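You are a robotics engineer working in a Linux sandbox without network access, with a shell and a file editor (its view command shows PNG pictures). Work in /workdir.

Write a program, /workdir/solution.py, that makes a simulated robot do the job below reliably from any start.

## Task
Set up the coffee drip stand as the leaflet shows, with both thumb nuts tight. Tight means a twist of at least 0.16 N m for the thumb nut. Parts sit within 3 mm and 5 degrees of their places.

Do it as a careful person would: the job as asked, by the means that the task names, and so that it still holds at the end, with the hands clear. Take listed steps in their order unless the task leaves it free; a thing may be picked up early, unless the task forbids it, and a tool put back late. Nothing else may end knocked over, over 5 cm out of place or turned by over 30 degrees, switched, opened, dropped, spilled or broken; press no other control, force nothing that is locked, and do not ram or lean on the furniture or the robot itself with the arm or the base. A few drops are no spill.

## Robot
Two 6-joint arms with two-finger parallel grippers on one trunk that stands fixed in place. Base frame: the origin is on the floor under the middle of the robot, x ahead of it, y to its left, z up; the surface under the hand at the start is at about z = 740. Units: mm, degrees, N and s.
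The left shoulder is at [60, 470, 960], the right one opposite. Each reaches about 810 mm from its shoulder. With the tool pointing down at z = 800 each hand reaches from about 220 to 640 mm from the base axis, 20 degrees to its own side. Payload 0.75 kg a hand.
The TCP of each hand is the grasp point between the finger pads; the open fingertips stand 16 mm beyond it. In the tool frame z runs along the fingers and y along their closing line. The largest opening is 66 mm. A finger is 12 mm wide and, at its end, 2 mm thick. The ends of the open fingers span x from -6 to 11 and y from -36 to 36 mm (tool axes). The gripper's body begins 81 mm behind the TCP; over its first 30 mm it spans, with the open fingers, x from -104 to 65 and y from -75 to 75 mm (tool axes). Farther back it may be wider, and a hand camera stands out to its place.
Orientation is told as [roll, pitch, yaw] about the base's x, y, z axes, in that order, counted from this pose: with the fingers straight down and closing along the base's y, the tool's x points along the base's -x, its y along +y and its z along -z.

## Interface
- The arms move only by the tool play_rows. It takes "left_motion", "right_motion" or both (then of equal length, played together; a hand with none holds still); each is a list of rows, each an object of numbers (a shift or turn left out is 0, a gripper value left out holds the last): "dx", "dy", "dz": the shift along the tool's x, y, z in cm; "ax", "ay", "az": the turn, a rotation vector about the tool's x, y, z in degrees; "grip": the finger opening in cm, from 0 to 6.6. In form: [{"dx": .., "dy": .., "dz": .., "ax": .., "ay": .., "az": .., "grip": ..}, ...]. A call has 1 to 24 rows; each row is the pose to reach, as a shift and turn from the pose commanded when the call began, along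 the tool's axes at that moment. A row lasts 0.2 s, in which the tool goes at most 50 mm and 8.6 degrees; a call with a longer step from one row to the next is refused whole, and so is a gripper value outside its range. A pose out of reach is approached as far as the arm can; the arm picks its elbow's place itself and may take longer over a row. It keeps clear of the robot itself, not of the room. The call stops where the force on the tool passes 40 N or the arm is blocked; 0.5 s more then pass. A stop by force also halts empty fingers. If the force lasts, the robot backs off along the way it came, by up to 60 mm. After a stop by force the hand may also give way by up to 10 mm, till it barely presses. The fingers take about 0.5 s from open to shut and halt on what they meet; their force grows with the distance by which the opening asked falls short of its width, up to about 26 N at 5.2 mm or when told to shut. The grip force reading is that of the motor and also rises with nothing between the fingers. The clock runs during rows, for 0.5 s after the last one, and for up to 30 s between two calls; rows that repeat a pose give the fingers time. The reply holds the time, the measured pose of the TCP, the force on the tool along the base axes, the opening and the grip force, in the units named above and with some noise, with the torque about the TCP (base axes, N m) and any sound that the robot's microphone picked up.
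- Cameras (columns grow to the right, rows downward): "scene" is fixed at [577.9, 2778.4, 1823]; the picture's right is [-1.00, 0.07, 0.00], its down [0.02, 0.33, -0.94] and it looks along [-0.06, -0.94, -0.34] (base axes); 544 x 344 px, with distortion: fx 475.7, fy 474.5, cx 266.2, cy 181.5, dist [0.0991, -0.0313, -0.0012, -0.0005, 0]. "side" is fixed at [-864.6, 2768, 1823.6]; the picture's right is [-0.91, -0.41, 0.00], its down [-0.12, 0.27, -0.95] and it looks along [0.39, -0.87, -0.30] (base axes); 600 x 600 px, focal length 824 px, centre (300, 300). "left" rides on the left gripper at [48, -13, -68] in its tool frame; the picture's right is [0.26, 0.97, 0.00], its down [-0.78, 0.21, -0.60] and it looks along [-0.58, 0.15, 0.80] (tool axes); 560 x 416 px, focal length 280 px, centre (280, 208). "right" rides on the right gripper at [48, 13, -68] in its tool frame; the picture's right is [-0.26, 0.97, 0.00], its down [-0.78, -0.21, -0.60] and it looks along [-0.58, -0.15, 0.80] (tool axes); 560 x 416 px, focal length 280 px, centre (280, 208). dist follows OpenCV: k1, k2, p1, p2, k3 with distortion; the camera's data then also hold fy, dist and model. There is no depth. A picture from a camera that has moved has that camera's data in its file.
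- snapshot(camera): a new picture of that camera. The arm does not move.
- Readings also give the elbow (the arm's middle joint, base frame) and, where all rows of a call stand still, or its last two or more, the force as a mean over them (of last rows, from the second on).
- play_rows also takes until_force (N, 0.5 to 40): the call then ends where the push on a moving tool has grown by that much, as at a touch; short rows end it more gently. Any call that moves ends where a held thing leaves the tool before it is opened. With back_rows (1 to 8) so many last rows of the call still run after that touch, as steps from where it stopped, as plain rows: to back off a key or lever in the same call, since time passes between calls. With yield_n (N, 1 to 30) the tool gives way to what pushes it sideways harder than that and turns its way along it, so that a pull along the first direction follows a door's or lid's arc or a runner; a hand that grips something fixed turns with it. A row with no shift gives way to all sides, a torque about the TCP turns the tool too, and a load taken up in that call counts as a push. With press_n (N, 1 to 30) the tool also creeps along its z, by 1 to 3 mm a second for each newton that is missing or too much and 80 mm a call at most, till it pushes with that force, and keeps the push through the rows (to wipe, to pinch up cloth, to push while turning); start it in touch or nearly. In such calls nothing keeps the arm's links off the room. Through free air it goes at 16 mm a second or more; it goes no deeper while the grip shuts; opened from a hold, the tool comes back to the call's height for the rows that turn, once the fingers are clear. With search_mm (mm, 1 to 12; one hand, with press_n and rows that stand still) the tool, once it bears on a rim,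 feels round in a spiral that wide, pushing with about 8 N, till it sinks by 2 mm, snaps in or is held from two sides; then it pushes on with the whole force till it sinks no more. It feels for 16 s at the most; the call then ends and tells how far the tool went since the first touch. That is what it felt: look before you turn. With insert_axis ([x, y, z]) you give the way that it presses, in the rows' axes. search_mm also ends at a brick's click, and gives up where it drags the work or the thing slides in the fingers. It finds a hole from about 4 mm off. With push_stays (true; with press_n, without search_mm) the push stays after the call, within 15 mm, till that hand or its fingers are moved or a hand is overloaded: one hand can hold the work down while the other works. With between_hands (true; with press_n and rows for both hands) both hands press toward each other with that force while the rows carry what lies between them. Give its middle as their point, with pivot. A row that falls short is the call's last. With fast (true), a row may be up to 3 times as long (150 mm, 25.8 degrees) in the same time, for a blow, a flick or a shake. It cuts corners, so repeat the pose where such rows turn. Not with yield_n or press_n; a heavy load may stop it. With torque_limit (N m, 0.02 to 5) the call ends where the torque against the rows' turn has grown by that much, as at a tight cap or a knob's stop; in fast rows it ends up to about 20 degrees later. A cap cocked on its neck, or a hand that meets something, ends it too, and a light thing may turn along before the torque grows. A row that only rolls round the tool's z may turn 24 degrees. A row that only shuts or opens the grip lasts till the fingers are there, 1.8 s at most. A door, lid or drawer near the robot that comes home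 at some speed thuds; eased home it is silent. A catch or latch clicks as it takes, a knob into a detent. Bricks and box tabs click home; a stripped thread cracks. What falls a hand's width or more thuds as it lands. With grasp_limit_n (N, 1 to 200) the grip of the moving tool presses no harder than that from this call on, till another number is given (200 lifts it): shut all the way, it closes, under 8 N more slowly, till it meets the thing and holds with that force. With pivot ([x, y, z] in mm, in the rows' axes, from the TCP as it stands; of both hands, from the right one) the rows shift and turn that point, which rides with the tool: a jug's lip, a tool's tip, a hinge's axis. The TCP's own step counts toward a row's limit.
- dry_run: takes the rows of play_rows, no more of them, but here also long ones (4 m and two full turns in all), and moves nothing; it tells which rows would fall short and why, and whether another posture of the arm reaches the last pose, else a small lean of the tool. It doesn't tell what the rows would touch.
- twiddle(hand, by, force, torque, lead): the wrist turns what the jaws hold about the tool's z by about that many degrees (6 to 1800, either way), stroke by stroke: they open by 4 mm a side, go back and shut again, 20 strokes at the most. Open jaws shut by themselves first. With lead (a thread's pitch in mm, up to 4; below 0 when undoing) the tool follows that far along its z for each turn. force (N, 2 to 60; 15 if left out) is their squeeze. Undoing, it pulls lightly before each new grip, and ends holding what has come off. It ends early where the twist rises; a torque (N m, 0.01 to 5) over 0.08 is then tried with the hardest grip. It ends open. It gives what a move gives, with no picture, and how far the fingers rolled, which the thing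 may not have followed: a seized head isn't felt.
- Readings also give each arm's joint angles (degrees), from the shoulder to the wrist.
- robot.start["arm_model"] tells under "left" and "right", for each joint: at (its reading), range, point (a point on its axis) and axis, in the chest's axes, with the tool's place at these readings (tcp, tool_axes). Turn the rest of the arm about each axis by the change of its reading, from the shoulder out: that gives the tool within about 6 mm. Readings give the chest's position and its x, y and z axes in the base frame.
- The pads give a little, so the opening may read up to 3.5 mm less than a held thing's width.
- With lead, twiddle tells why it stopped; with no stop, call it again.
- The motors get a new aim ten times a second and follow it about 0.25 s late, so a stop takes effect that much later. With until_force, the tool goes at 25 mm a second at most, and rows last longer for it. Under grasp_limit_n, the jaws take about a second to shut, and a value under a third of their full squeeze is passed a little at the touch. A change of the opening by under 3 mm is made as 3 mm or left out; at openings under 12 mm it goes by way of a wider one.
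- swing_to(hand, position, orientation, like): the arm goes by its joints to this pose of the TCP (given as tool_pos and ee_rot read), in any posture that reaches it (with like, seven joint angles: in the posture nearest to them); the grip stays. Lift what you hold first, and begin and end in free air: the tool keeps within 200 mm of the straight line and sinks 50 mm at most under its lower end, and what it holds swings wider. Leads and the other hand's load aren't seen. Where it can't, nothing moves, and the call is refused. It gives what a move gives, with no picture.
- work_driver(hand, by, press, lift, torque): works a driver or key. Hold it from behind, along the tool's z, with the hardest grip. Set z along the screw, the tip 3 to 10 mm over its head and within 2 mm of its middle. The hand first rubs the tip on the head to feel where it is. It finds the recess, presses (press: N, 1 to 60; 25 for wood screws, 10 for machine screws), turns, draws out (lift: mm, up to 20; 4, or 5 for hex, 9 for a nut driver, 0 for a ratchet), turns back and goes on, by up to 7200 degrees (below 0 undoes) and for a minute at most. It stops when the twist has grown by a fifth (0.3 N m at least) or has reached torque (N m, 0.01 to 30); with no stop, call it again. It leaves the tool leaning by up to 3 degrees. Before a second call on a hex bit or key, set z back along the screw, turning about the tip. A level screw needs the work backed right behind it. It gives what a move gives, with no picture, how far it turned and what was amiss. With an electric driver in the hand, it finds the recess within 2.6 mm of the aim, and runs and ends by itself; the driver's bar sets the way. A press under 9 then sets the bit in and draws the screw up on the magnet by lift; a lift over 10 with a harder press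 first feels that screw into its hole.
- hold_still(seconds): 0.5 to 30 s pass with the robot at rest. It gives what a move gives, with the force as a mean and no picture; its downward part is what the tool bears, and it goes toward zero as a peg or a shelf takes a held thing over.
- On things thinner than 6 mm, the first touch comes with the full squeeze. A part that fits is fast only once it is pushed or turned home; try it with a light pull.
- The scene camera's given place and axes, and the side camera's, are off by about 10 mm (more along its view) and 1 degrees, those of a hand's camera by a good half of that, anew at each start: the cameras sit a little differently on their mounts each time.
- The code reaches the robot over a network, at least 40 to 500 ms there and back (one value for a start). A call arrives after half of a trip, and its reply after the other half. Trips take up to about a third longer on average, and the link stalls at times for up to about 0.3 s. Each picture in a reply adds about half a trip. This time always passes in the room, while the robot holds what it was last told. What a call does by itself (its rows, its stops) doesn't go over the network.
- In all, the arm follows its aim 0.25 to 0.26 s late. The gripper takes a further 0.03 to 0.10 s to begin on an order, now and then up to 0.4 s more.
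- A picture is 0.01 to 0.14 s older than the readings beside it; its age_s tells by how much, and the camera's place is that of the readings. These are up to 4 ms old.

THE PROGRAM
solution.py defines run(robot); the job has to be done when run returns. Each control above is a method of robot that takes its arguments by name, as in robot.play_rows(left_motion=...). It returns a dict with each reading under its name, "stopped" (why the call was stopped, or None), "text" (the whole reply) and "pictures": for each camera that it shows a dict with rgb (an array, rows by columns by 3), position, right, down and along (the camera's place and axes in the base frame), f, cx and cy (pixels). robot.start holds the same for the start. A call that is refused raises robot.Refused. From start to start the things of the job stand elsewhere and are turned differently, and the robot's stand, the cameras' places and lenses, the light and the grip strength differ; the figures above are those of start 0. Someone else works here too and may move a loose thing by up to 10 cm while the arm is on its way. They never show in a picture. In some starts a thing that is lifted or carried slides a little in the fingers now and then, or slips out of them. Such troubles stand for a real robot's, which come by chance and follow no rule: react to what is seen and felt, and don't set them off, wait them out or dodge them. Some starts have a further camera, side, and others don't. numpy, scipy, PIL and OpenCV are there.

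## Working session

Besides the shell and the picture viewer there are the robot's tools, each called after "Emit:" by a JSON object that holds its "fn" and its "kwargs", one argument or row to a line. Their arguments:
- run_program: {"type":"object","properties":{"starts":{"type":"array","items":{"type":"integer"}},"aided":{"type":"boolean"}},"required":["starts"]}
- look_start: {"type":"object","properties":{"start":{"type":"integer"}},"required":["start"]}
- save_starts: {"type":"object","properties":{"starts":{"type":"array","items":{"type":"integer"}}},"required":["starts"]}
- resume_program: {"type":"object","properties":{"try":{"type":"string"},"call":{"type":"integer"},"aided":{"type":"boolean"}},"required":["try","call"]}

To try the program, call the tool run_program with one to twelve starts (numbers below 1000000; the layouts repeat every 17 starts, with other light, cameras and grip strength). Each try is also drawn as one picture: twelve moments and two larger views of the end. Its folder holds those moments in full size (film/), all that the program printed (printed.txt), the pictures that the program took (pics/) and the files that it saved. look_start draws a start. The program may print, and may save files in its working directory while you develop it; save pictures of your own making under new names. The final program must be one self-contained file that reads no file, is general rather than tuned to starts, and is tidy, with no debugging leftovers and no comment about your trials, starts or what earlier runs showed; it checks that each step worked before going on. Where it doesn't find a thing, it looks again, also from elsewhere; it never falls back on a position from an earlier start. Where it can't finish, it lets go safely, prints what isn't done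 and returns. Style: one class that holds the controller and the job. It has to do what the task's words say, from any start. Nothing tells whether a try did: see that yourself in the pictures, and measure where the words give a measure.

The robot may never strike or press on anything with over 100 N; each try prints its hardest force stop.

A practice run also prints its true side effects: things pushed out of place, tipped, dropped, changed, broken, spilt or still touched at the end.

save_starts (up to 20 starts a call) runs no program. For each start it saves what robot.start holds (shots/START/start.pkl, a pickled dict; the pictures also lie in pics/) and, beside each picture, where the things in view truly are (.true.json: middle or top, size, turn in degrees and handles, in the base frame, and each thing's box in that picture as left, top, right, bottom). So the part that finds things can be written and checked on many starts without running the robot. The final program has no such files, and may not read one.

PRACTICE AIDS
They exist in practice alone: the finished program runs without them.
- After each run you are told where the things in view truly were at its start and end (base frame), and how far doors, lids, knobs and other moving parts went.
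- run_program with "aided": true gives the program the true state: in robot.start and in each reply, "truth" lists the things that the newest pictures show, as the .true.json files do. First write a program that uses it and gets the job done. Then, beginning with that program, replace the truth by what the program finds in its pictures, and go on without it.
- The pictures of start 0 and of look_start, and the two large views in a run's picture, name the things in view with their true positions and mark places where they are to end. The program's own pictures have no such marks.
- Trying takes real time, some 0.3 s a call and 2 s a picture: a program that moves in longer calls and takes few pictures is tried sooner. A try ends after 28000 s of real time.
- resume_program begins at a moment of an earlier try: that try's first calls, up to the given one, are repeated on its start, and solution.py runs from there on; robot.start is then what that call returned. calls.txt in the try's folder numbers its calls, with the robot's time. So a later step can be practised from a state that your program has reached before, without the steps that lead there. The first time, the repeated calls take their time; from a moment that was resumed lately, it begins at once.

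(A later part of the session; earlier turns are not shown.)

View /workdir/v/a.png

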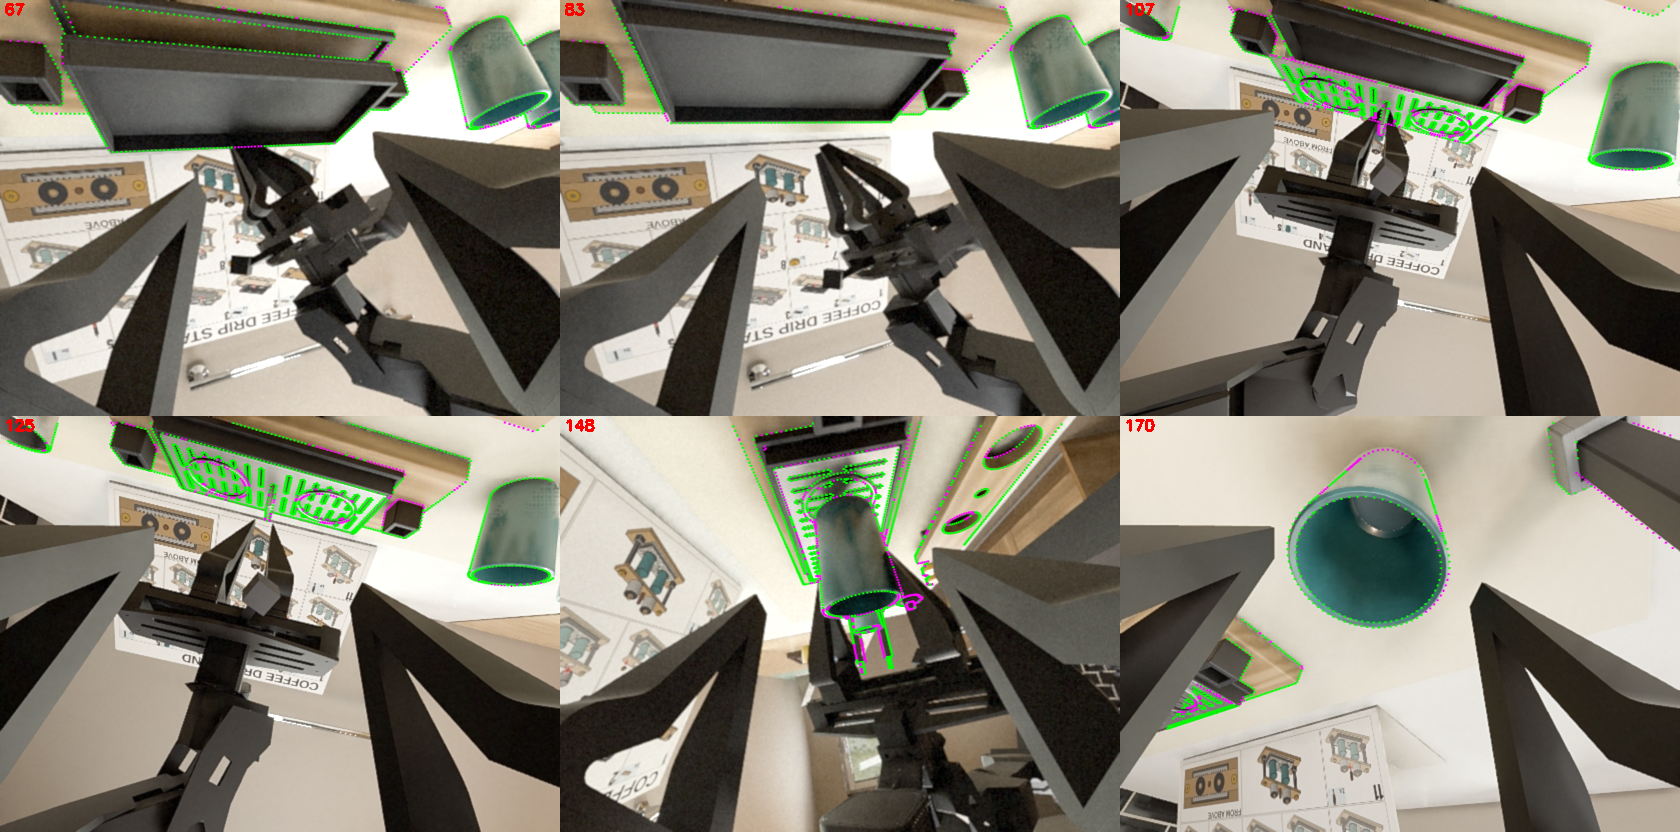

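```bash
cd /workdir; ls; wc -l src/* dev/*.py; cat build.sh
```

```text
build.sh
dev
pics
runs
shots
solution.py
src
start0
v
   171 src/a_geometry.py
   151 src/b_shapes.py
   228 src/c_pictures.py
    78 src/d_finding.py
   152 src/e_consts.py
    24 src/f_class.py
   137 src/g_filter.py
    80 src/h_motion.py
   108 src/i_survey.py
    69 src/j_planning.py
   140 src/k_handling.py
    87 dev/ba.py
    14 dev/ed.py
    15 dev/ex1.py
    29 dev/ex2.py
    23 dev/ex3.py
    21 dev/ex4.py
    36 dev/exlib.py
    66 dev/fing.py
     1 dev/flag.py
    27 dev/fric.py
    38 dev/hook1.py
    14 dev/hook2.py
    13 dev/hook3.py
    20 dev/hook4.py
    20 dev/kfit.py
    22 dev/kin0.py
    58 dev/lib.py
     7 dev/logged.py
    12 dev/plot.py
    30 dev/shapes0.py
    18 dev/show.py
    10 dev/t1.py
    27 dev/t2.py
    23 dev/t3.py
    15 dev/t4.py
    13 dev/t5.py
    25 dev/t6.py
    19 dev/tools.py
    65 dev/trace.py
   112 dev/vis0.py
  2218 total
#!/bin/bash
# usage: build.sh [hook files...]
cd /workdir; cat src/[a-y]_*.py > solution.py
if [ $# -eq 0 ]; then cat src/z_run.py >> solution.py; else for f in "$@"; do cat $f >> solution.py; done; fi
python3 -c "import ast;ast.parse(open('/workdir/solution.py').read())" && wc -l solution.py
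```

```bash
cd /workdir; cat src/a_*.py src/b_*.py
```

```text
"""Sets up the coffee drip stand with two arms, guided by the hand cameras.

The parts' shapes are matched to the edges in the pictures. One Kalman filter keeps the poses of all
parts together with the errors of both arms. Grips are planned against that map, and every step is
checked by sight and by the arm's readings. Lengths are in mm, angles in radians.
"""
from types import SimpleNamespace as Record

import cv2
import numpy as np
from scipy.spatial.transform import Rotation

DEG = np.pi / 180
X, Y, Z = range(3)
UP = np.array([0., 0., 1.])


# ---------------------------------------------------------------- rigid motions

def norm(v):
    return np.linalg.norm(v, axis=-1)


def unit(v):
    return v / (norm(v)[..., None] + 1e-12)


def ramp(value, low, high):
    return np.clip((value - low) / (high - low), 0, 1)


def turn(axis, angle):
    """Rotation matrices about a coordinate axis."""
    R = np.zeros(np.shape(angle) + (3, 3))
    i, j = (axis + 1) % 3, (axis + 2) % 3
    R[..., axis, axis] = 1
    R[..., i, i] = R[..., j, j] = np.cos(angle)
    R[..., j, i] = np.sin(angle)
    R[..., i, j] = -np.sin(angle)
    return R


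def pose(p=(0, 0, 0), R=np.eye(3)):
    T = np.zeros(np.broadcast_shapes(np.shape(p)[:-1], np.shape(R)[:-2]) + (4, 4))
    T[..., :3, :3], T[..., :3, 3], T[..., 3, 3] = R, p, 1
    return T


def spin(angle):
    return pose(R=turn(Z, angle))


def inv(T):
    R = np.swapaxes(T[..., :3, :3], -1, -2)
    return pose(-(R @ T[..., :3, 3:])[..., 0], R)


def carry(T, points):
    return points @ np.swapaxes(T[..., :3, :3], -1, -2) + (T[:3, 3] if T.ndim == 2 else T[..., None, :3, 3])


def shifted(T, shift):
    return pose(T[..., :3, 3] + shift, T[..., :3, :3])


def nudge(T, twist):
    """Shifts a pose and turns it about its own origin, both along the outer axes."""
    return pose(T[:3, 3] + twist[..., :3], Rotation.from_rotvec(twist[..., 3:]).as_matrix() @ T[:3, :3])


def delta(A, B):
    """The twist that nudges B to A."""
    return np.r_[A[:3, 3] - B[:3, 3], Rotation.from_matrix(A[:3, :3] @ B[:3, :3].T).as_rotvec()]


def lever(offset):
    """Maps a twist to the same motion told about a point that lies offset farther."""
    A = np.eye(6)
    A[:3, 3:] = np.cross(np.eye(3), offset).T
    return A


def axes_of(T):
    return np.kron(np.eye(2), T[:3, :3])


def spread(shift, angle):
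    """Standard deviations of a twist, from mm and degrees."""
    return np.r_[np.ones(3) * shift, np.ones(3) * angle * DEG]


def tilt_of(T):
    return np.arccos(np.clip(T[..., 2, 2], -1, 1))


def levelled(T):
    """The pose set upright by the shortest turn."""
    return nudge(T, np.r_[0, 0, 0, unit(np.cross(T[:3, Z], UP)) * tilt_of(T)])


# ---------------------------------------------------------------- the arms

UPPER_ARM, FOREARM, HAND = np.array([59.55, 0, 300]), 300., 199.8
DOWN = np.diag([-1., 1, -1])
JOINT_LOW = np.array([-170, -100, 21, -150, 12, -165]) * DEG
JOINT_HIGH = np.array([170, 67, 170, 150, 122, 165]) * DEG


def shoulder(side):
    return np.array([60, 470 * side, 960.])


def chain(side, q):
    """Tool pose, joint axes and points on them. side is +1 for the left arm and -1 for the right."""
    q = np.moveaxis(q, -1, 0)
    R1 = turn(Z, -side * q[0])
    R2 = R1 @ turn(Y, q[1])
    R3 = R2 @ turn(Y, q[2])
    R4 = R3 @ turn(Z, -side * q[3])
    R5 = R4 @ turn(Y, q[4])
    elbow = shoulder(side) + R2 @ UPPER_ARM
    wrist = elbow + FOREARM * R3[..., Z]
    tool = pose(wrist + HAND * R5[..., Z], R5 @ turn(Z, -side * q[5]))
    axes = [-side * R1[..., Z], R1[..., Y], R1[..., Y], -side * R3[..., Z], R4[..., Y], -side * R5[..., Z]]
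    points = np.broadcast_arrays(shoulder(side), shoulder(side), elbow, wrist, wrist, wrist)
    return tool, np.stack(axes, -2), np.stack(points, -2)


def forward(side, q):
    return chain(side, q)[0]


def jacobian(side, q):
    tool, axes, points = chain(side, q)
    return np.c_[np.cross(axes, tool[:3, 3] - points), axes].T


def backward(side, T):
    """Joint angles with the elbow up. A pose out of reach gives a straight arm pointing to it."""
    x, y, z = np.moveaxis(T[..., :3, 3] - HAND * T[..., :3, Z] - shoulder(side), -1, 0)
    upper, crank = norm(UPPER_ARM), np.arctan2(UPPER_ARM[X], UPPER_ARM[Z])
    bend = np.arccos(np.clip((x * x + y * y + z * z - upper ** 2 - FOREARM ** 2) / (2 * upper * FOREARM), -1, 1))
    heading = np.arctan2(y, x)
    lean = np.arctan2(np.hypot(x, y), z) - np.arctan2(FOREARM * np.sin(bend), upper + FOREARM * np.cos(bend)) - crank
    M = turn(Y, -lean - bend - crank) @ turn(Z, -heading) @ T[..., :3, :3]
    return np.stack([-side * heading, lean, bend + crank, -side * np.arctan2(M[..., 1, 2], M[..., 0, 2]),
                     tilt_of(M), -side * np.arctan2(M[..., 2, 1], -M[..., 2, 0])], -1)


def sagging(side, q):
    """Rough torque of the arm's own weight on each joint, N m."""
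    tool, axes, points = chain(side, q)
    elbow, wrist = points[..., 2, :], points[..., 3, :]
    masses = [((shoulder(side) + elbow) / 2, .8, 2), ((elbow + wrist) / 2, .8, 3), (wrist + 90 * tool[..., :3, Z], .9, 6)]
    return sum((np.cross(at[..., None, :] - points, -.00981 * kg * UP) * axes).sum(-1) * (np.arange(6) < joints)
               for at, kg, joints in masses)


def read_tool(reply, name):
    return pose(reply[name + '_tool_pos'], Rotation.from_euler('xyz', reply[name + '_ee_rot'], True).as_matrix() @ DOWN)


def read_joints(reply, name, side):
    """The joint readings, sharpened with the finer reading of the tool's place."""
    q = np.delete(reply[name + '_joint angles'], 2) * DEG
    noise = spread(.1, .04)
    J = jacobian(side, q) / noise[:, None]
    miss = delta(read_tool(reply, name), forward(side, q)) / noise
    return q + np.linalg.solve(J.T @ J + np.eye(6) / (.05 * DEG) ** 2, J.T @ miss)


# ---------------------------------------------------------------- shapes

GROUND, WOOD, BLACK, STEEL, TEAL, DEEP, BRASS, RED, GREY, BROWN, SHADE, SLOT, SHINY, BORE = range(14)
# Each stuff's brightness, red over green and green over blue, and then how much these vary.
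COLOURS, SHADINGS = np.hsplit(np.array([
    [.84, .05, .12, .14, .02, .04], [.67, .18, .28, .13, .05, .07], [.26, .06, .12, .10, .05, .07],
    [.56, .04, .07, .27, .04, .05], [.44, -.10, .18, .12, .08, .05], [.17, -.70, .03, .08, .30, .05],
    [.60, .24, .70, .22, .07, .30], [.43, .75, .40, .12, .20, .25], [.53, .05, .13, .12, .03, .05],
    [.31, .38, .52, .07, .07, .12], [.30, .24, .44, .09, .05, .12], [.18, .10, .20, .09, .20, .30],
    [.72, .06, .14, .20, .03, .05], [.36, .08, .10, .11, .04, .05]]), 2)


def block(x, y, low, high, stuff=BLACK, at=(0, 0)):
    return [(at[0] - x, at[0] + x, at[1] - y, at[1] + y, low, high, stuff)]


def walls(x, y, thick, low, high, stuff, at=(0, 0)):
    half = thick / 2
    return [b for s in (-1, 1) for b in block(half, y, low, high, stuff, (at[0] + s * (x - half), at[1]))
            + block(x - thick, half, low, high, stuff, (at[0], at[1] + s * (y - half)))]


def make_shape(blocks=(), lathes=(), holes=()):
    """A body made of boxes and of profiles (radius, height, stuff) turned about upright axes."""
    blocks = np.array(blocks, float).reshape(-1, 7)
    cones = np.array([(x, y, *a[:2], *b) for x, y, line in lathes for a, b in zip(line, line[1:])], float).reshape(-1, 7)
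    points, tangents = [], []
    for box in blocks:
        for k in range(3):
            i, j = (k + 1) % 3, (k + 2) % 3
            count = int((box[2 * k + 1] - box[2 * k]) / 3)
            for u in box[2 * i:2 * i + 2]:
                for v in box[2 * j:2 * j + 2]:
                    edge = np.empty((count, 3))
                    edge[:, k] = np.linspace(*box[2 * k:2 * k + 2], 2 * count + 1)[1::2]
                    edge[:, i], edge[:, j] = u, v
                    points.append(edge)
                    tangents.append(np.tile(np.eye(3)[k], (count, 1)))
    for x, y, line in lathes:
        for r, z, *_ in line:
            if r > 0:
                ring = turn(Z, np.linspace(0, 2 * np.pi, int(max(16, 2.5 * r)), endpoint=False))
                points.append([x, y, z] + r * ring[..., X])
                tangents.append(ring[..., Y])
    points = np.concatenate(points)
    low, high = points.min(0), points.max(0)
    middle = (low + high) / 2
    return Record(blocks=blocks, cones=cones, holes=holes, points=points, tangents=np.concatenate(tangents),
                  low=low, high=high, middle=middle, radius=norm(points - middle).max() + 1)


def turned(*line):
    return make_shape(lathes=[(0, 0, line)])


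CUP_Y, POST_Y = 52, 130
BRIDGE_HOLES = [(0, 0, 6)] + [(0, s * y, r) for s in (-1, 1) for y, r in ((CUP_Y, 20.5), (POST_Y, 3.8))]
SHAPES = dict(
    base=make_shape(block(58.7, 149.3, 0, 18.3, WOOD) + walls(49.8, 102.75, 3.75, 18.3, 23, BLACK)
                    + walls(13, 13, 4.5, 18.3, 41, BLACK, (0, -POST_Y)) + walls(13, 13, 4.5, 18.3, 41, BLACK, (0, POST_Y))),
    pan=make_shape(block(42.5, 95.8, 0, 2) + walls(44.7, 98, 2.2, 0, 17.7, BLACK)),
    grid=make_shape(block(40.4, 93.3, 12.2, 14.2, STEEL) + block(15.2, 2.2, 14.2, 36, GREY)
                    + [b for k in range(1, 8) for x in (-19, 19) for y in (-12 * k, 12 * k)
                       for b in block(14.5, 1.8, 14.2, 14.25, SLOT, (x, y))],
                    [(0, y, [(29, 14.2), (29, 16.7, SHINY), (26, 16.7, SHINY), (26, 14.2, SHINY)]) for y in (-CUP_Y, CUP_Y)]),
    beaker=turned((0, 0), (22.4, 0, TEAL), (28.9, 75, TEAL), (26, 75, TEAL), (19.6, 4, DEEP), (0, 4, DEEP)),
    post=make_shape(block(7.7, 7.7, 0, 130), [(0, 0, [(3, 130), (3, 154, STEEL), (0, 154, STEEL)])]),
    holder=make_shape(walls(13.4, 13.4, 4.4, 0, 20, GREY)),
    bridge=make_shape(block(29.1, 147.9, 0, 12, WOOD), holes=BRIDGE_HOLES,
                      lathes=[(x, y, [(r, 0), (r, 12, SHADE if r > 10 else SLOT)]) for x, y, r in BRIDGE_HOLES]),
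    nut=turned((3.3, 0), (7.5, 0, BRASS), (7.5, 6, BRASS), (13.8, 6, BRASS), (13.8, 15, BRASS), (3.3, 15, BRASS), (3.3, 0, SLOT)),
    cup=turned((0, 0), (19, 0, SHINY), (19, 12, SHINY), (27.9, 15.5, SHINY), (27.9, 58, SHINY), (26, 58, SHINY),
               (26, 17, BORE), (0, 17, STEEL)),
    disc=turned((0, 0), (24, 0, STEEL), (24, 2.2, STEEL), (3.2, 2.2, STEEL), (3.2, 22.8, STEEL), (6.85, 22.8, RED),
                (6.85, 38, RED), (0, 38, RED)),
    lid=turned((0, 0), (24, 0, BLACK), (24, 6, BLACK), (29.1, 6, BLACK), (29.1, 7.5, BLACK), (22.5, 11.4, BLACK),
               (9, 11.4, BLACK), (9, 24, WOOD), (7, 26, WOOD), (0, 26, WOOD)),
    brush=turned((0, 0), (5, 0, BRASS), (5, 31, BRASS), (8.85, 31, BROWN), (8.85, 75, BROWN), (6, 78, BROWN), (0, 78, BROWN)),
    stand=turned((11.9, 0), (11.9, 21, GREY), (6, 21, GREY), (6, 0, GREY)))


def outline(shape, eye):
    """Points and tangents of all edges, with the silhouettes of the turned parts as seen from eye."""
    points, tangents = [shape.points], [shape.tangents]
    for x, y, r0, z0, r1, z1, _ in shape.cones:
        count = int(abs(z1 - z0) / 2)
        if count:
            radius = r0 + (r1 - r0) * (eye[Z] - z0) / (z1 - z0)
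            half = np.arccos(np.clip(radius / (np.hypot(eye[X] - x, eye[Y] - y) + 1e-9), -1, 1))
            for out in turn(Z, np.arctan2(eye[Y] - y, eye[X] - x) + np.array([-half, half]))[..., X]:
                a, b = [x, y, z0] + r0 * out, [x, y, z1] + r1 * out
                points.append(np.linspace(a, b, 2 * count + 1)[1::2])
                tangents.append(np.tile(unit(b - a), (count, 1)))
    return np.concatenate(points), np.concatenate(tangents)


def cast(shape, eye, rays):
    """How far each ray goes before it meets the shape, and the stuff that it meets."""
    ranges, stuffs = [], [shape.blocks[:, 6]]
    dx, dy, dz = rays.T[:, :, None]
    with np.errstate(all='ignore'):
        near, far = -np.inf, np.inf
        for k, d in enumerate((dx, dy, dz)):
            a, b = (shape.blocks[:, 2 * k] - eye[k]) / d, (shape.blocks[:, 2 * k + 1] - eye[k]) / d
            near, far = np.maximum(near, np.minimum(a, b)), np.minimum(far, np.maximum(a, b))
        hit = (near < far) & (near > 0)
        for x, y, r in shape.holes:
            hit &= np.hypot(eye[X] + near * dx - x, eye[Y] + near * dy - y) > r
        ranges.append(np.where(hit, near, np.inf))
        x, y, r0, z0, r1, z1, stuff = shape.cones.T
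        flat, x, y = z0 == z1, eye[X] - x, eye[Y] - y
        slope = (r1 - r0) / np.where(flat, 1, z1 - z0)
        r = r0 + slope * (eye[Z] - z0)
        a, b = dx * dx + dy * dy - (slope * dz) ** 2, x * dx + y * dy - r * slope * dz
        root = np.sqrt(b * b - a * (x * x + y * y - r * r))
        for sign in (-1, 1):
            t = np.where(flat, (z0 - eye[Z]) / dz, (sign * root - b) / a)
            z, out = eye[Z] + t * dz, np.hypot(x + t * dx, y + t * dy)
            hit = np.where(flat, (out - r0) * (out - r1) <= 0, (z - z0) * (z - z1) <= 0) & (t > 0)
            ranges.append(np.where(hit, t, np.inf))
            stuffs.append(stuff)
    ranges = np.concatenate(ranges, 1)
    return ranges.min(1), np.concatenate(stuffs)[ranges.argmin(1)].astype(int)


def trace(bodies, eye, rays):
    """Range, stuff and number of the body that each ray meets first. bodies are pairs of shape and pose."""
    far, stuff, who = np.full(len(rays), np.inf), np.full(len(rays), GROUND), np.full(len(rays), -1)
    for k, (shape, T) in enumerate(bodies):
        middle = carry(T, shape.middle) - eye
        i = np.flatnonzero(middle @ middle - (rays @ middle) ** 2 < shape.radius ** 2)
        if len(i):
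            t, met = cast(shape, carry(inv(T), eye), rays[i] @ T[:3, :3])
            first = t < far[i]
            far[i[first]], stuff[i[first]], who[i[first]] = t[first], met[first], k
    return far, stuff, who


def distance(shape, points):
    """Distance of points in the shape's own frame from it; below zero inside its boxes."""
    gap = np.full(len(points), np.inf)
    for box in shape.blocks[shape.blocks[:, 6] != SLOT]:
        out = np.maximum(box[0:6:2] - points, points - box[1:6:2])
        gap = np.minimum(gap, norm(np.maximum(out, 0)) + np.minimum(out.max(1), 0))
    for x, y, r0, z0, r1, z1, _ in shape.cones:
        r, z = np.hypot(points[:, X] - x, points[:, Y] - y) - r0, points[:, Z] - z0
        along = np.clip((r * (r1 - r0) + z * (z1 - z0)) / ((r1 - r0) ** 2 + (z1 - z0) ** 2), 0, 1)
        gap = np.minimum(gap, np.hypot(r - along * (r1 - r0), z - along * (z1 - z0)))
    return gap
```

```bash
cd /workdir; cat src/c_*.py src/d_*.py
```

```text
# ---------------------------------------------------------------- pictures

DRAWS = np.r_[np.zeros((1, 6)), 1.2 * np.random.default_rng(0).standard_normal((2500, 6))]


def develop(rgb):
    """A picture balanced on its bright ground: sharp, and as brightness and two hues both sharp and soft."""
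    image = cv2.GaussianBlur(np.float32(rgb), (0, 0), .6)
    pixels = image[::4, ::4].reshape(-1, 3)
    bright = pixels[pixels.sum(1) >= np.percentile(pixels.sum(1), 75)]
    image *= np.float32([.96, .93, .86] / np.maximum(np.median(bright, 0), 1))
    tones = np.dstack([image.mean(2), -np.diff(np.log(image + .05))])
    return Record(image=image, tones=tones, soft=cv2.GaussianBlur(tones, (0, 0), 1.3), free=np.ones_like(image[..., 0]))


def halved(view):
    """The view at half the size, for things so near that their shapes' small faults would show."""
    small = {name: cv2.resize(getattr(view, name), None, fx=.5, fy=.5, interpolation=cv2.INTER_AREA) for name in ('image', 'tones', 'free')}
    lens = Record(focal=view.lens.focal / 2, centre=view.lens.centre / 2 - .25)
    return Record(lens=lens, soft=cv2.GaussianBlur(small['tones'], (0, 0), 1.3), **small)


def project(lens, camera, points):
    """Pixels and depths of points."""
    seen = carry(inv(camera), points)
    return lens.focal * seen[..., :2] / np.maximum(seen[..., 2:], 1) + lens.centre, seen[..., 2]


def rays_of(lens, camera, pixels):
    return unit(np.c_[(pixels - lens.centre) / lens.focal, np.ones(len(pixels))]) @ camera[:3, :3].T


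def sample(image, pixels, border=cv2.BORDER_REPLICATE):
    pixels = np.float32(pixels)
    return cv2.remap(image, pixels[..., 0], pixels[..., 1], cv2.INTER_LINEAR, borderMode=border)


def uncovered(view, pixels):
    return sample(view.free, pixels.reshape(-1, *pixels.shape[-2:]), cv2.BORDER_CONSTANT).reshape(pixels.shape[:-1]) > .99


def showing(view, camera, T, edges):
    return uncovered(view, project(view.lens, camera, carry(T, edges.points))[0])


def contrast(stuffs):
    """Which change of tone tells two stuffs apart, and how clearly."""
    expected = COLOURS[stuffs[:, 1]] - COLOURS[stuffs[:, 0]]
    telling = expected / (SHADINGS[stuffs] ** 2).sum(1)
    return telling, (telling * expected).sum(1)


def agreement(steps, stuffs):
    """How far steps in tone go the way that is expected between two stuffs; 1 for the full step."""
    telling, clearness = contrast(stuffs)
    return ((steps * telling).sum(-1) + 8 * np.abs(steps[..., 0]) / (1 + clearness ** 2)) / (1 + clearness)


def edge_offsets(view, pixels, normals, stuffs, reach):
    """Seeks along each normal for the step between two stuffs. Gives its offset and its strength."""
    steps = np.arange(-np.ceil(reach) - 2, np.ceil(reach) + 2.1, .5)
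    line = pixels + normals * steps[:, None, None]
    image, tones = sample(view.image, line), sample(view.tones, line)
    slope = norm(image[3:] - image[:-3]) / 1.5
    gate = ramp(agreement(tones[5:] - tones[:-5], stuffs), .04, .25)
    steps, before, peak, after = steps[1:-4, None] + .75, slope[:-2], slope[1:-1], slope[2:]
    merit = ((peak >= before) & (peak > after)) * gate * np.minimum(peak, .25) * np.exp(-.85 * (steps / reach) ** 2)
    best = merit.argmax(0), np.arange(len(pixels))
    before, peak, after = before[best], peak[best], after[best]
    offsets = steps[best[0], 0] + np.clip(.25 * (before - after) / np.minimum(before - 2 * peak + after, -1e-6), -.5, .5)
    return offsets, (merit[best] > 0) * gate[best] * ramp(peak, .015, .12)


def visible_edges(view, camera, bodies, k):
    """The edge points of body k that show in a view, with their normals in the picture and the stuffs beside them."""
    shape, T = bodies[k]
    eye = camera[:3, 3]
    points, tangents = outline(shape, carry(inv(T), eye))
    spots = carry(T, points)
    pixels, depth = project(view.lens, camera, spots)
    keep = (depth > 15) & uncovered(view, pixels)
    if keep.sum() < 6:
        return Record(points=[])
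    points, spots, pixels = points[keep], spots[keep], pixels[keep]
    along = project(view.lens, camera, spots + tangents[keep] @ T[:3, :3].T)[0] - pixels
    normals = unit(along)[:, ::-1] * [1, -1]
    rays = rays_of(view.lens, camera, np.r_[pixels - normals, pixels + normals, pixels])
    far, stuffs, who = (a.reshape(3, -1) for a in trace(bodies, eye, rays))
    keep = (stuffs[0] != stuffs[1]) & (who[:2] == k).any(0) & (far[2] > norm(spots - eye) - 1.5)
    stuffs = stuffs[:2, keep].T
    return Record(points=points[keep], normals=normals[keep], stuffs=stuffs, outward=((who[0] == k) * 1. - (who[1] == k))[keep],
                  weights=np.minimum(1, .8 * norm(along[keep])) * ramp(contrast(stuffs)[1], -.8, 3.5))


def edge_slopes(lens, camera, T, edges):
    """How the edges move in the picture with a twist of their body, and with a likely swelling of its outline."""
    spots = carry(T, edges.points)
    pixels, depth = project(lens, camera, spots)
    depth = np.maximum(depth, 15)
    pull = np.c_[edges.normals * lens.focal, ((lens.centre - pixels) * edges.normals).sum(1)] / depth[:, None] @ camera[:3, :3].T
    return np.c_[pull, np.cross(spots - T[:3, 3], pull), edges.outward * np.hypot(.2, .25 * lens.focal / depth)]


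def measure_edges(view, camera, T, edges, reach):
    """Offsets of the edges in the picture, their weights and their slopes."""
    pixels = project(view.lens, camera, carry(T, edges.points))[0]
    offsets, weights = edge_offsets(view, pixels, edges.normals, edges.stuffs, reach)
    return offsets, weights * edges.weights * uncovered(view, pixels), edge_slopes(view.lens, camera, T, edges)


def weigh(slopes, weights, offsets):
    """Information and evidence on a twist whatever the swelling, and the swelling's slopes for a given twist."""
    H, g = slopes.T @ (slopes * weights[:, None]), slopes.T @ (weights * offsets)
    share = np.r_[H[6, :6], g[6]] / (H[6, 6] + 1)
    return H[:6, :6] - np.outer(H[6, :6], share[:6]), g[:6] - H[6, :6] * share[6], share


def edge_support(view, camera, poses, edges):
    """How well the picture bears the edges out, for many poses of their body at once."""
    take = slice(None, None, 1 + len(edges.points) // 150)
    pixels = project(view.lens, camera, carry(poses, edges.points[take]))[0]
    step = sample(view.soft, pixels + 1.5 * edges.normals[take]) - sample(view.soft, pixels - 1.5 * edges.normals[take])
    rarity = 1 / (.1 + ((edges.normals[take] @ edges.normals[take].T) ** 2).mean(1))
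    support = np.clip(agreement(step, edges.stuffs[take]), -.3, .5) * uncovered(view, pixels)
    return support @ (edges.weights[take] * rarity) * take.step


def robust(errors, scale):
    return 1 / (1 + (errors / scale) ** 2) ** 2


def root_of(cov):
    values, vectors = np.linalg.eigh(cov)
    return vectors * np.sqrt(np.maximum(values, 0))


def align(looks, bodies, k, cov):
    """Fits body k to its edges. looks are pairs of view and camera pose; cov tells how far off the body may be."""
    seen = [(view, camera, visible_edges(view, camera, bodies, k)) for view, camera in looks]
    seen = [look for look in seen if len(look[2].points) > 5]
    return fit_edges(seen, bodies[k][1], cov) if seen else Record(pose=bodies[k][1], count=0, quality=0)


def fit_edges(seen, start, cov):
    """A random search that narrows down, then robust least squares. The quality is the share of edges found."""
    twist, root = np.zeros(6), root_of(cov)

    def measure(reach):
        return [np.concatenate(part) for part in
                zip(*(measure_edges(view, camera, nudge(start, twist), edges, reach) for view, camera, edges in seen))]

    doubt, guesses, scale = np.percentile(norm(measure(1)[2][:, :6] @ root), 80), np.zeros((1, 6)), 1.
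    while doubt * scale > 1.5:
        draws = DRAWS[:max(30, int(min(300 * doubt, len(DRAWS)) / len(guesses)))]
        guesses = (guesses[:, None] + scale * draws).reshape(-1, 6)
        support = sum(edge_support(view, camera, nudge(start, guesses @ root.T), edges) for view, camera, edges in seen)
        guesses = guesses[np.argsort(.008 * support.max() * (guesses ** 2).sum(1) - support)[:20]]
        twist, scale = root @ guesses[0], .45 * scale
    swelling = 0
    for reach in (3.5, 2.5, 1.5, 1.5):
        offsets, weights, slopes = measure(reach)
        offsets += slopes[:, :6] @ twist
        for scale in (reach, reach / 2, max(reach / 4, .5)):
            information, evidence, share = weigh(slopes, weights * robust(offsets - slopes @ np.r_[twist, swelling], scale), offsets)
            twist = np.linalg.solve(np.eye(6) + cov @ information, cov @ evidence)
            swelling = share[6] - share[:6] @ twist
    expected = np.concatenate([edges.weights * showing(view, camera, nudge(start, twist), edges) for view, camera, edges in seen])
    found = np.minimum(3 * weights, expected) * robust(offsets - slopes @ np.r_[twist, swelling], 1.3)
    facing = (np.concatenate([edges.normals for *_, edges in seen]) @ turn(Z, np.arange(6) * 30 * DEG)[:, :2, X].T) ** 4
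    overall = found.sum() / (expected.sum() + 3)
    return Record(pose=nudge(start, twist), information=information, evidence=evidence, count=expected.sum(),
                  quality=(overall + ((found @ facing + overall) / (expected @ facing + 1)).min()) / 2)


# ---------------------------------------------------------------- the gripper

OPEN, TIP = 66., 16.


def finger_section(back):
    """Extent of a finger at some distance behind its tip: x from and to, y from and to beyond half the opening."""
    flare = np.maximum(back - 42, 0)
    return -2.2 - .364 * back, 7.6 + .201 * back, .101 * back, 2.1 + .439 * back + 1.4 * np.minimum(flare, 12)


def finger_edges(width):
    """Straight edges of both fingers as the hand camera sees them, as points and tangents."""
    back = np.linspace(2, 40, 26)
    (_, x1, _, y1), (x0, _, y0, _) = finger_section(back), finger_section(1.5 * back)
    lines = [np.c_[x1, y1, TIP - back][::-1], np.c_[np.linspace(6, -.7, 8), np.zeros(8), np.full(8, TIP)],
             np.c_[x0, y0, TIP - 1.5 * back]]
    points = np.concatenate(lines) + [0, width / 2, 0]
    tangents = np.concatenate([np.tile(unit(line[-1] - line[0]), (len(line), 1)) for line in lines])
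    return np.r_[points, points * [1, -1, 1]], np.r_[tangents, tangents * [-1, 1, -1]]


def fit_mount(views, mount):
    """Corrects the camera's place on the hand by the outlines of the fingers. Gives it with the fit's quality."""
    seen = []
    for view in views:
        points, tangents = finger_edges(view.width)
        along = project(view.lens, mount, points + tangents)[0] - project(view.lens, mount, points)[0]
        seen.append((view, mount, Record(points=points, normals=unit(along)[:, ::-1] * [1, -1], weights=np.ones(len(points)),
                                         outward=0, stuffs=np.tile([GROUND, BLACK], (len(points), 1)))))
    fit = max((fit_edges(seen, pose(shift), np.diag(spread(6, .35) ** 2)) for shift in 6 * DRAWS[:5, :3]), key=lambda fit: fit.quality)
    return inv(fit.pose) @ mount, fit.quality


def finger_free(lens, mount, width):
    """Where the picture is not covered by the fingers."""
    free = np.zeros(lens.size, np.uint8)
    free[3:-3, 3:-3] = 1
    outer, inner = np.array([0, 40, 50, 56, 66]), np.array([90, 0])
    (_, x1, _, y1), (x0, _, y0, _) = finger_section(outer), finger_section(inner)
    rim = np.r_[np.c_[x1, y1 + [0, 0, 2, 6, 30], TIP - outer], [[-10, 80, -70]], np.c_[x0, y0, TIP - inner], [[7.6, 0, TIP]]]
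    for s in (-1, 1):
        corners = np.int32(project(lens, mount, (rim + [0, width / 2, 0]) * [1, s, 1])[0].round())
        cv2.fillPoly(free, [corners], 0)
    return np.float32(cv2.erode(free, np.ones((7, 7), np.uint8)))


def cover_balls(view, camera, centres, radii):
    """Takes what some balls hide out of a view."""
    for pixel, depth, radius in zip(*project(view.lens, camera, centres), radii):
        if depth > radius + 10 and norm(pixel) < 2000:
            cv2.circle(view.free, tuple(map(int, pixel)), int(view.lens.focal * (1.1 * radius + 1.5) / depth + 2), 0, -1)


# ---------------------------------------------------------------- finding parts by colour

BOARD_Z, COUNTER_Z = 748., 740.
BOARD = np.array([[-190, -430], [130, 430]])
CELL = 2.

# For each kind: its tell-tale colour, the heights at which that shows, and half its extent from above.
LOOKS = dict(base=('warm', [18], (59, 149)), bridge=('warm', [18], (29, 148)), pan=('dark', [9], (45, 98)),
             beaker=('teal', [65], 26), post=('dark', [40, 80, 120], 8), lid=('dark', [9], 28),
             brush=('brown', [45, 70], 9), disc=('red', [33], 8), grid=('steel', [14], (41, 94)),
             nut=('warm', [12], 13), cup=('steel', [35, 55], 26))


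def colour_cue(view, name):
    """How much each pixel looks like a named colour, from 0 to 1."""
    light, redness, yellowness = np.moveaxis(view.soft, -1, 0)
    warmth = redness + yellowness / 2
    if name == 'steel':
        grain = cv2.blur(np.abs(view.tones[..., 0] - light), (7, 7))
        return np.maximum(ramp(light, .75, .55), ramp(grain, .015, .035)) * ramp(warmth, .25, .19)
    return dict(warm=ramp(warmth, .15, .23) * ramp(light, .15, .3), teal=ramp(redness, -.02, -.22), red=ramp(redness, .4, .55),
                dark=ramp(light, .58, .44) * ramp(np.abs(redness), .27, .18), brown=ramp(warmth, .32, .5) * ramp(light, .55, .45))[name]


def mosaic(views, cues, weights, region, height):
    """The mean of the cues over all views, laid onto a level plane."""
    size = tuple(np.int32((region[1] - region[0]) / CELL))
    total = 0
    for view, cue, weight in zip(views, cues, weights):
        K = np.c_[np.eye(3, 2) * view.lens.focal, [*view.lens.centre, 1]]
        H = K @ inv(view.camera)[:3] @ [[CELL, 0, region[0][X]], [0, CELL, region[0][Y]], [0, 0, height], [0, 0, 1]]
        steep = -rays_of(view.lens, view.camera, np.indices(cue.shape[::-1]).T.reshape(-1, 2))[:, Z].reshape(cue.shape)
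        weight = np.float32(weight * ramp(steep, .4, 1) ** 2)
        total = total + cv2.warpPerspective(np.dstack([cue * weight, weight]), H, size, flags=cv2.WARP_INVERSE_MAP | cv2.INTER_LINEAR)
    return total[..., 0] / (total[..., 1] + .05)


def unexplained(view, bodies):
    """Where a view shows neither the fingers nor any of these bodies."""
    covered = np.zeros(view.free.shape, np.uint8)
    for shape, T in bodies:
        pixels, depth = project(view.lens, view.camera, carry(T, shape.points))
        if depth.min() > 15:
            cv2.fillConvexPoly(covered, cv2.convexHull(np.int32(pixels)), 1)
    return view.free * (1 - cv2.dilate(covered, np.ones((5, 5), np.uint8)))


def colour_seeds(kind, views, bodies, region, count, base=None):
    """The likeliest places for a kind of part, leaving out the leaflet behind the base: score, point and turn."""
    name, heights, extent = LOOKS[kind]
    cues, weights = [colour_cue(view, name) for view in views], [unexplained(view, bodies) for view in views]
    plan = np.mean([mosaic(views, cues, weights, region, BOARD_Z + height) for height in heights], 0)
    reach = int((norm(np.ravel(extent)) + 12) / CELL)
    cells = CELL * (np.indices((2 * reach + 1,) * 2).T - reach)
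    yaws, scores = np.arange(-90, 90, 5 if np.ndim(extent) else 180) * DEG, []
    for yaw in yaws:
        beyond = (np.abs(cells @ turn(Z, yaw)[:2, :2]) - extent).max(2) if np.ndim(extent) else norm(cells) - extent
        inside, around = beyond < 0, (beyond > 3) & (beyond < 12)
        scores.append(cv2.filter2D(plan, -1, inside / inside.sum() - .8 * around / around.sum(), borderType=cv2.BORDER_CONSTANT))
    best, seeds = np.max(scores, 0), []
    if base is not None:
        x, y = (region[0] - base + CELL * np.indices(best.shape[::-1]).T).transpose(2, 0, 1)
        best[(x > 158) & (np.abs(y) < x + 130)] = -1
    for _ in range(count):
        row, column = np.unravel_index(best.argmax(), best.shape)
        point = np.r_[region[0] + CELL * np.array([column, row]), BOARD_Z + np.mean(heights)]
        seeds.append((best[row, column], point, yaws[np.argmax([score[row, column] for score in scores])]))
        cv2.circle(best, (int(column), int(row)), int((np.min(extent) + 10) / CELL), -1, -1)
    return seeds


def resting(kind, point, R):
    """The pose of a part that rests on the board, turned by R, with its tell-tale point over the given one."""
    shape = SHAPES[kind]
    T = pose(point - R[:, Z] * np.mean(LOOKS[kind][1]), R)
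    return shifted(T, UP * (BOARD_Z - carry(T, shape.points)[:, Z].min()))
```

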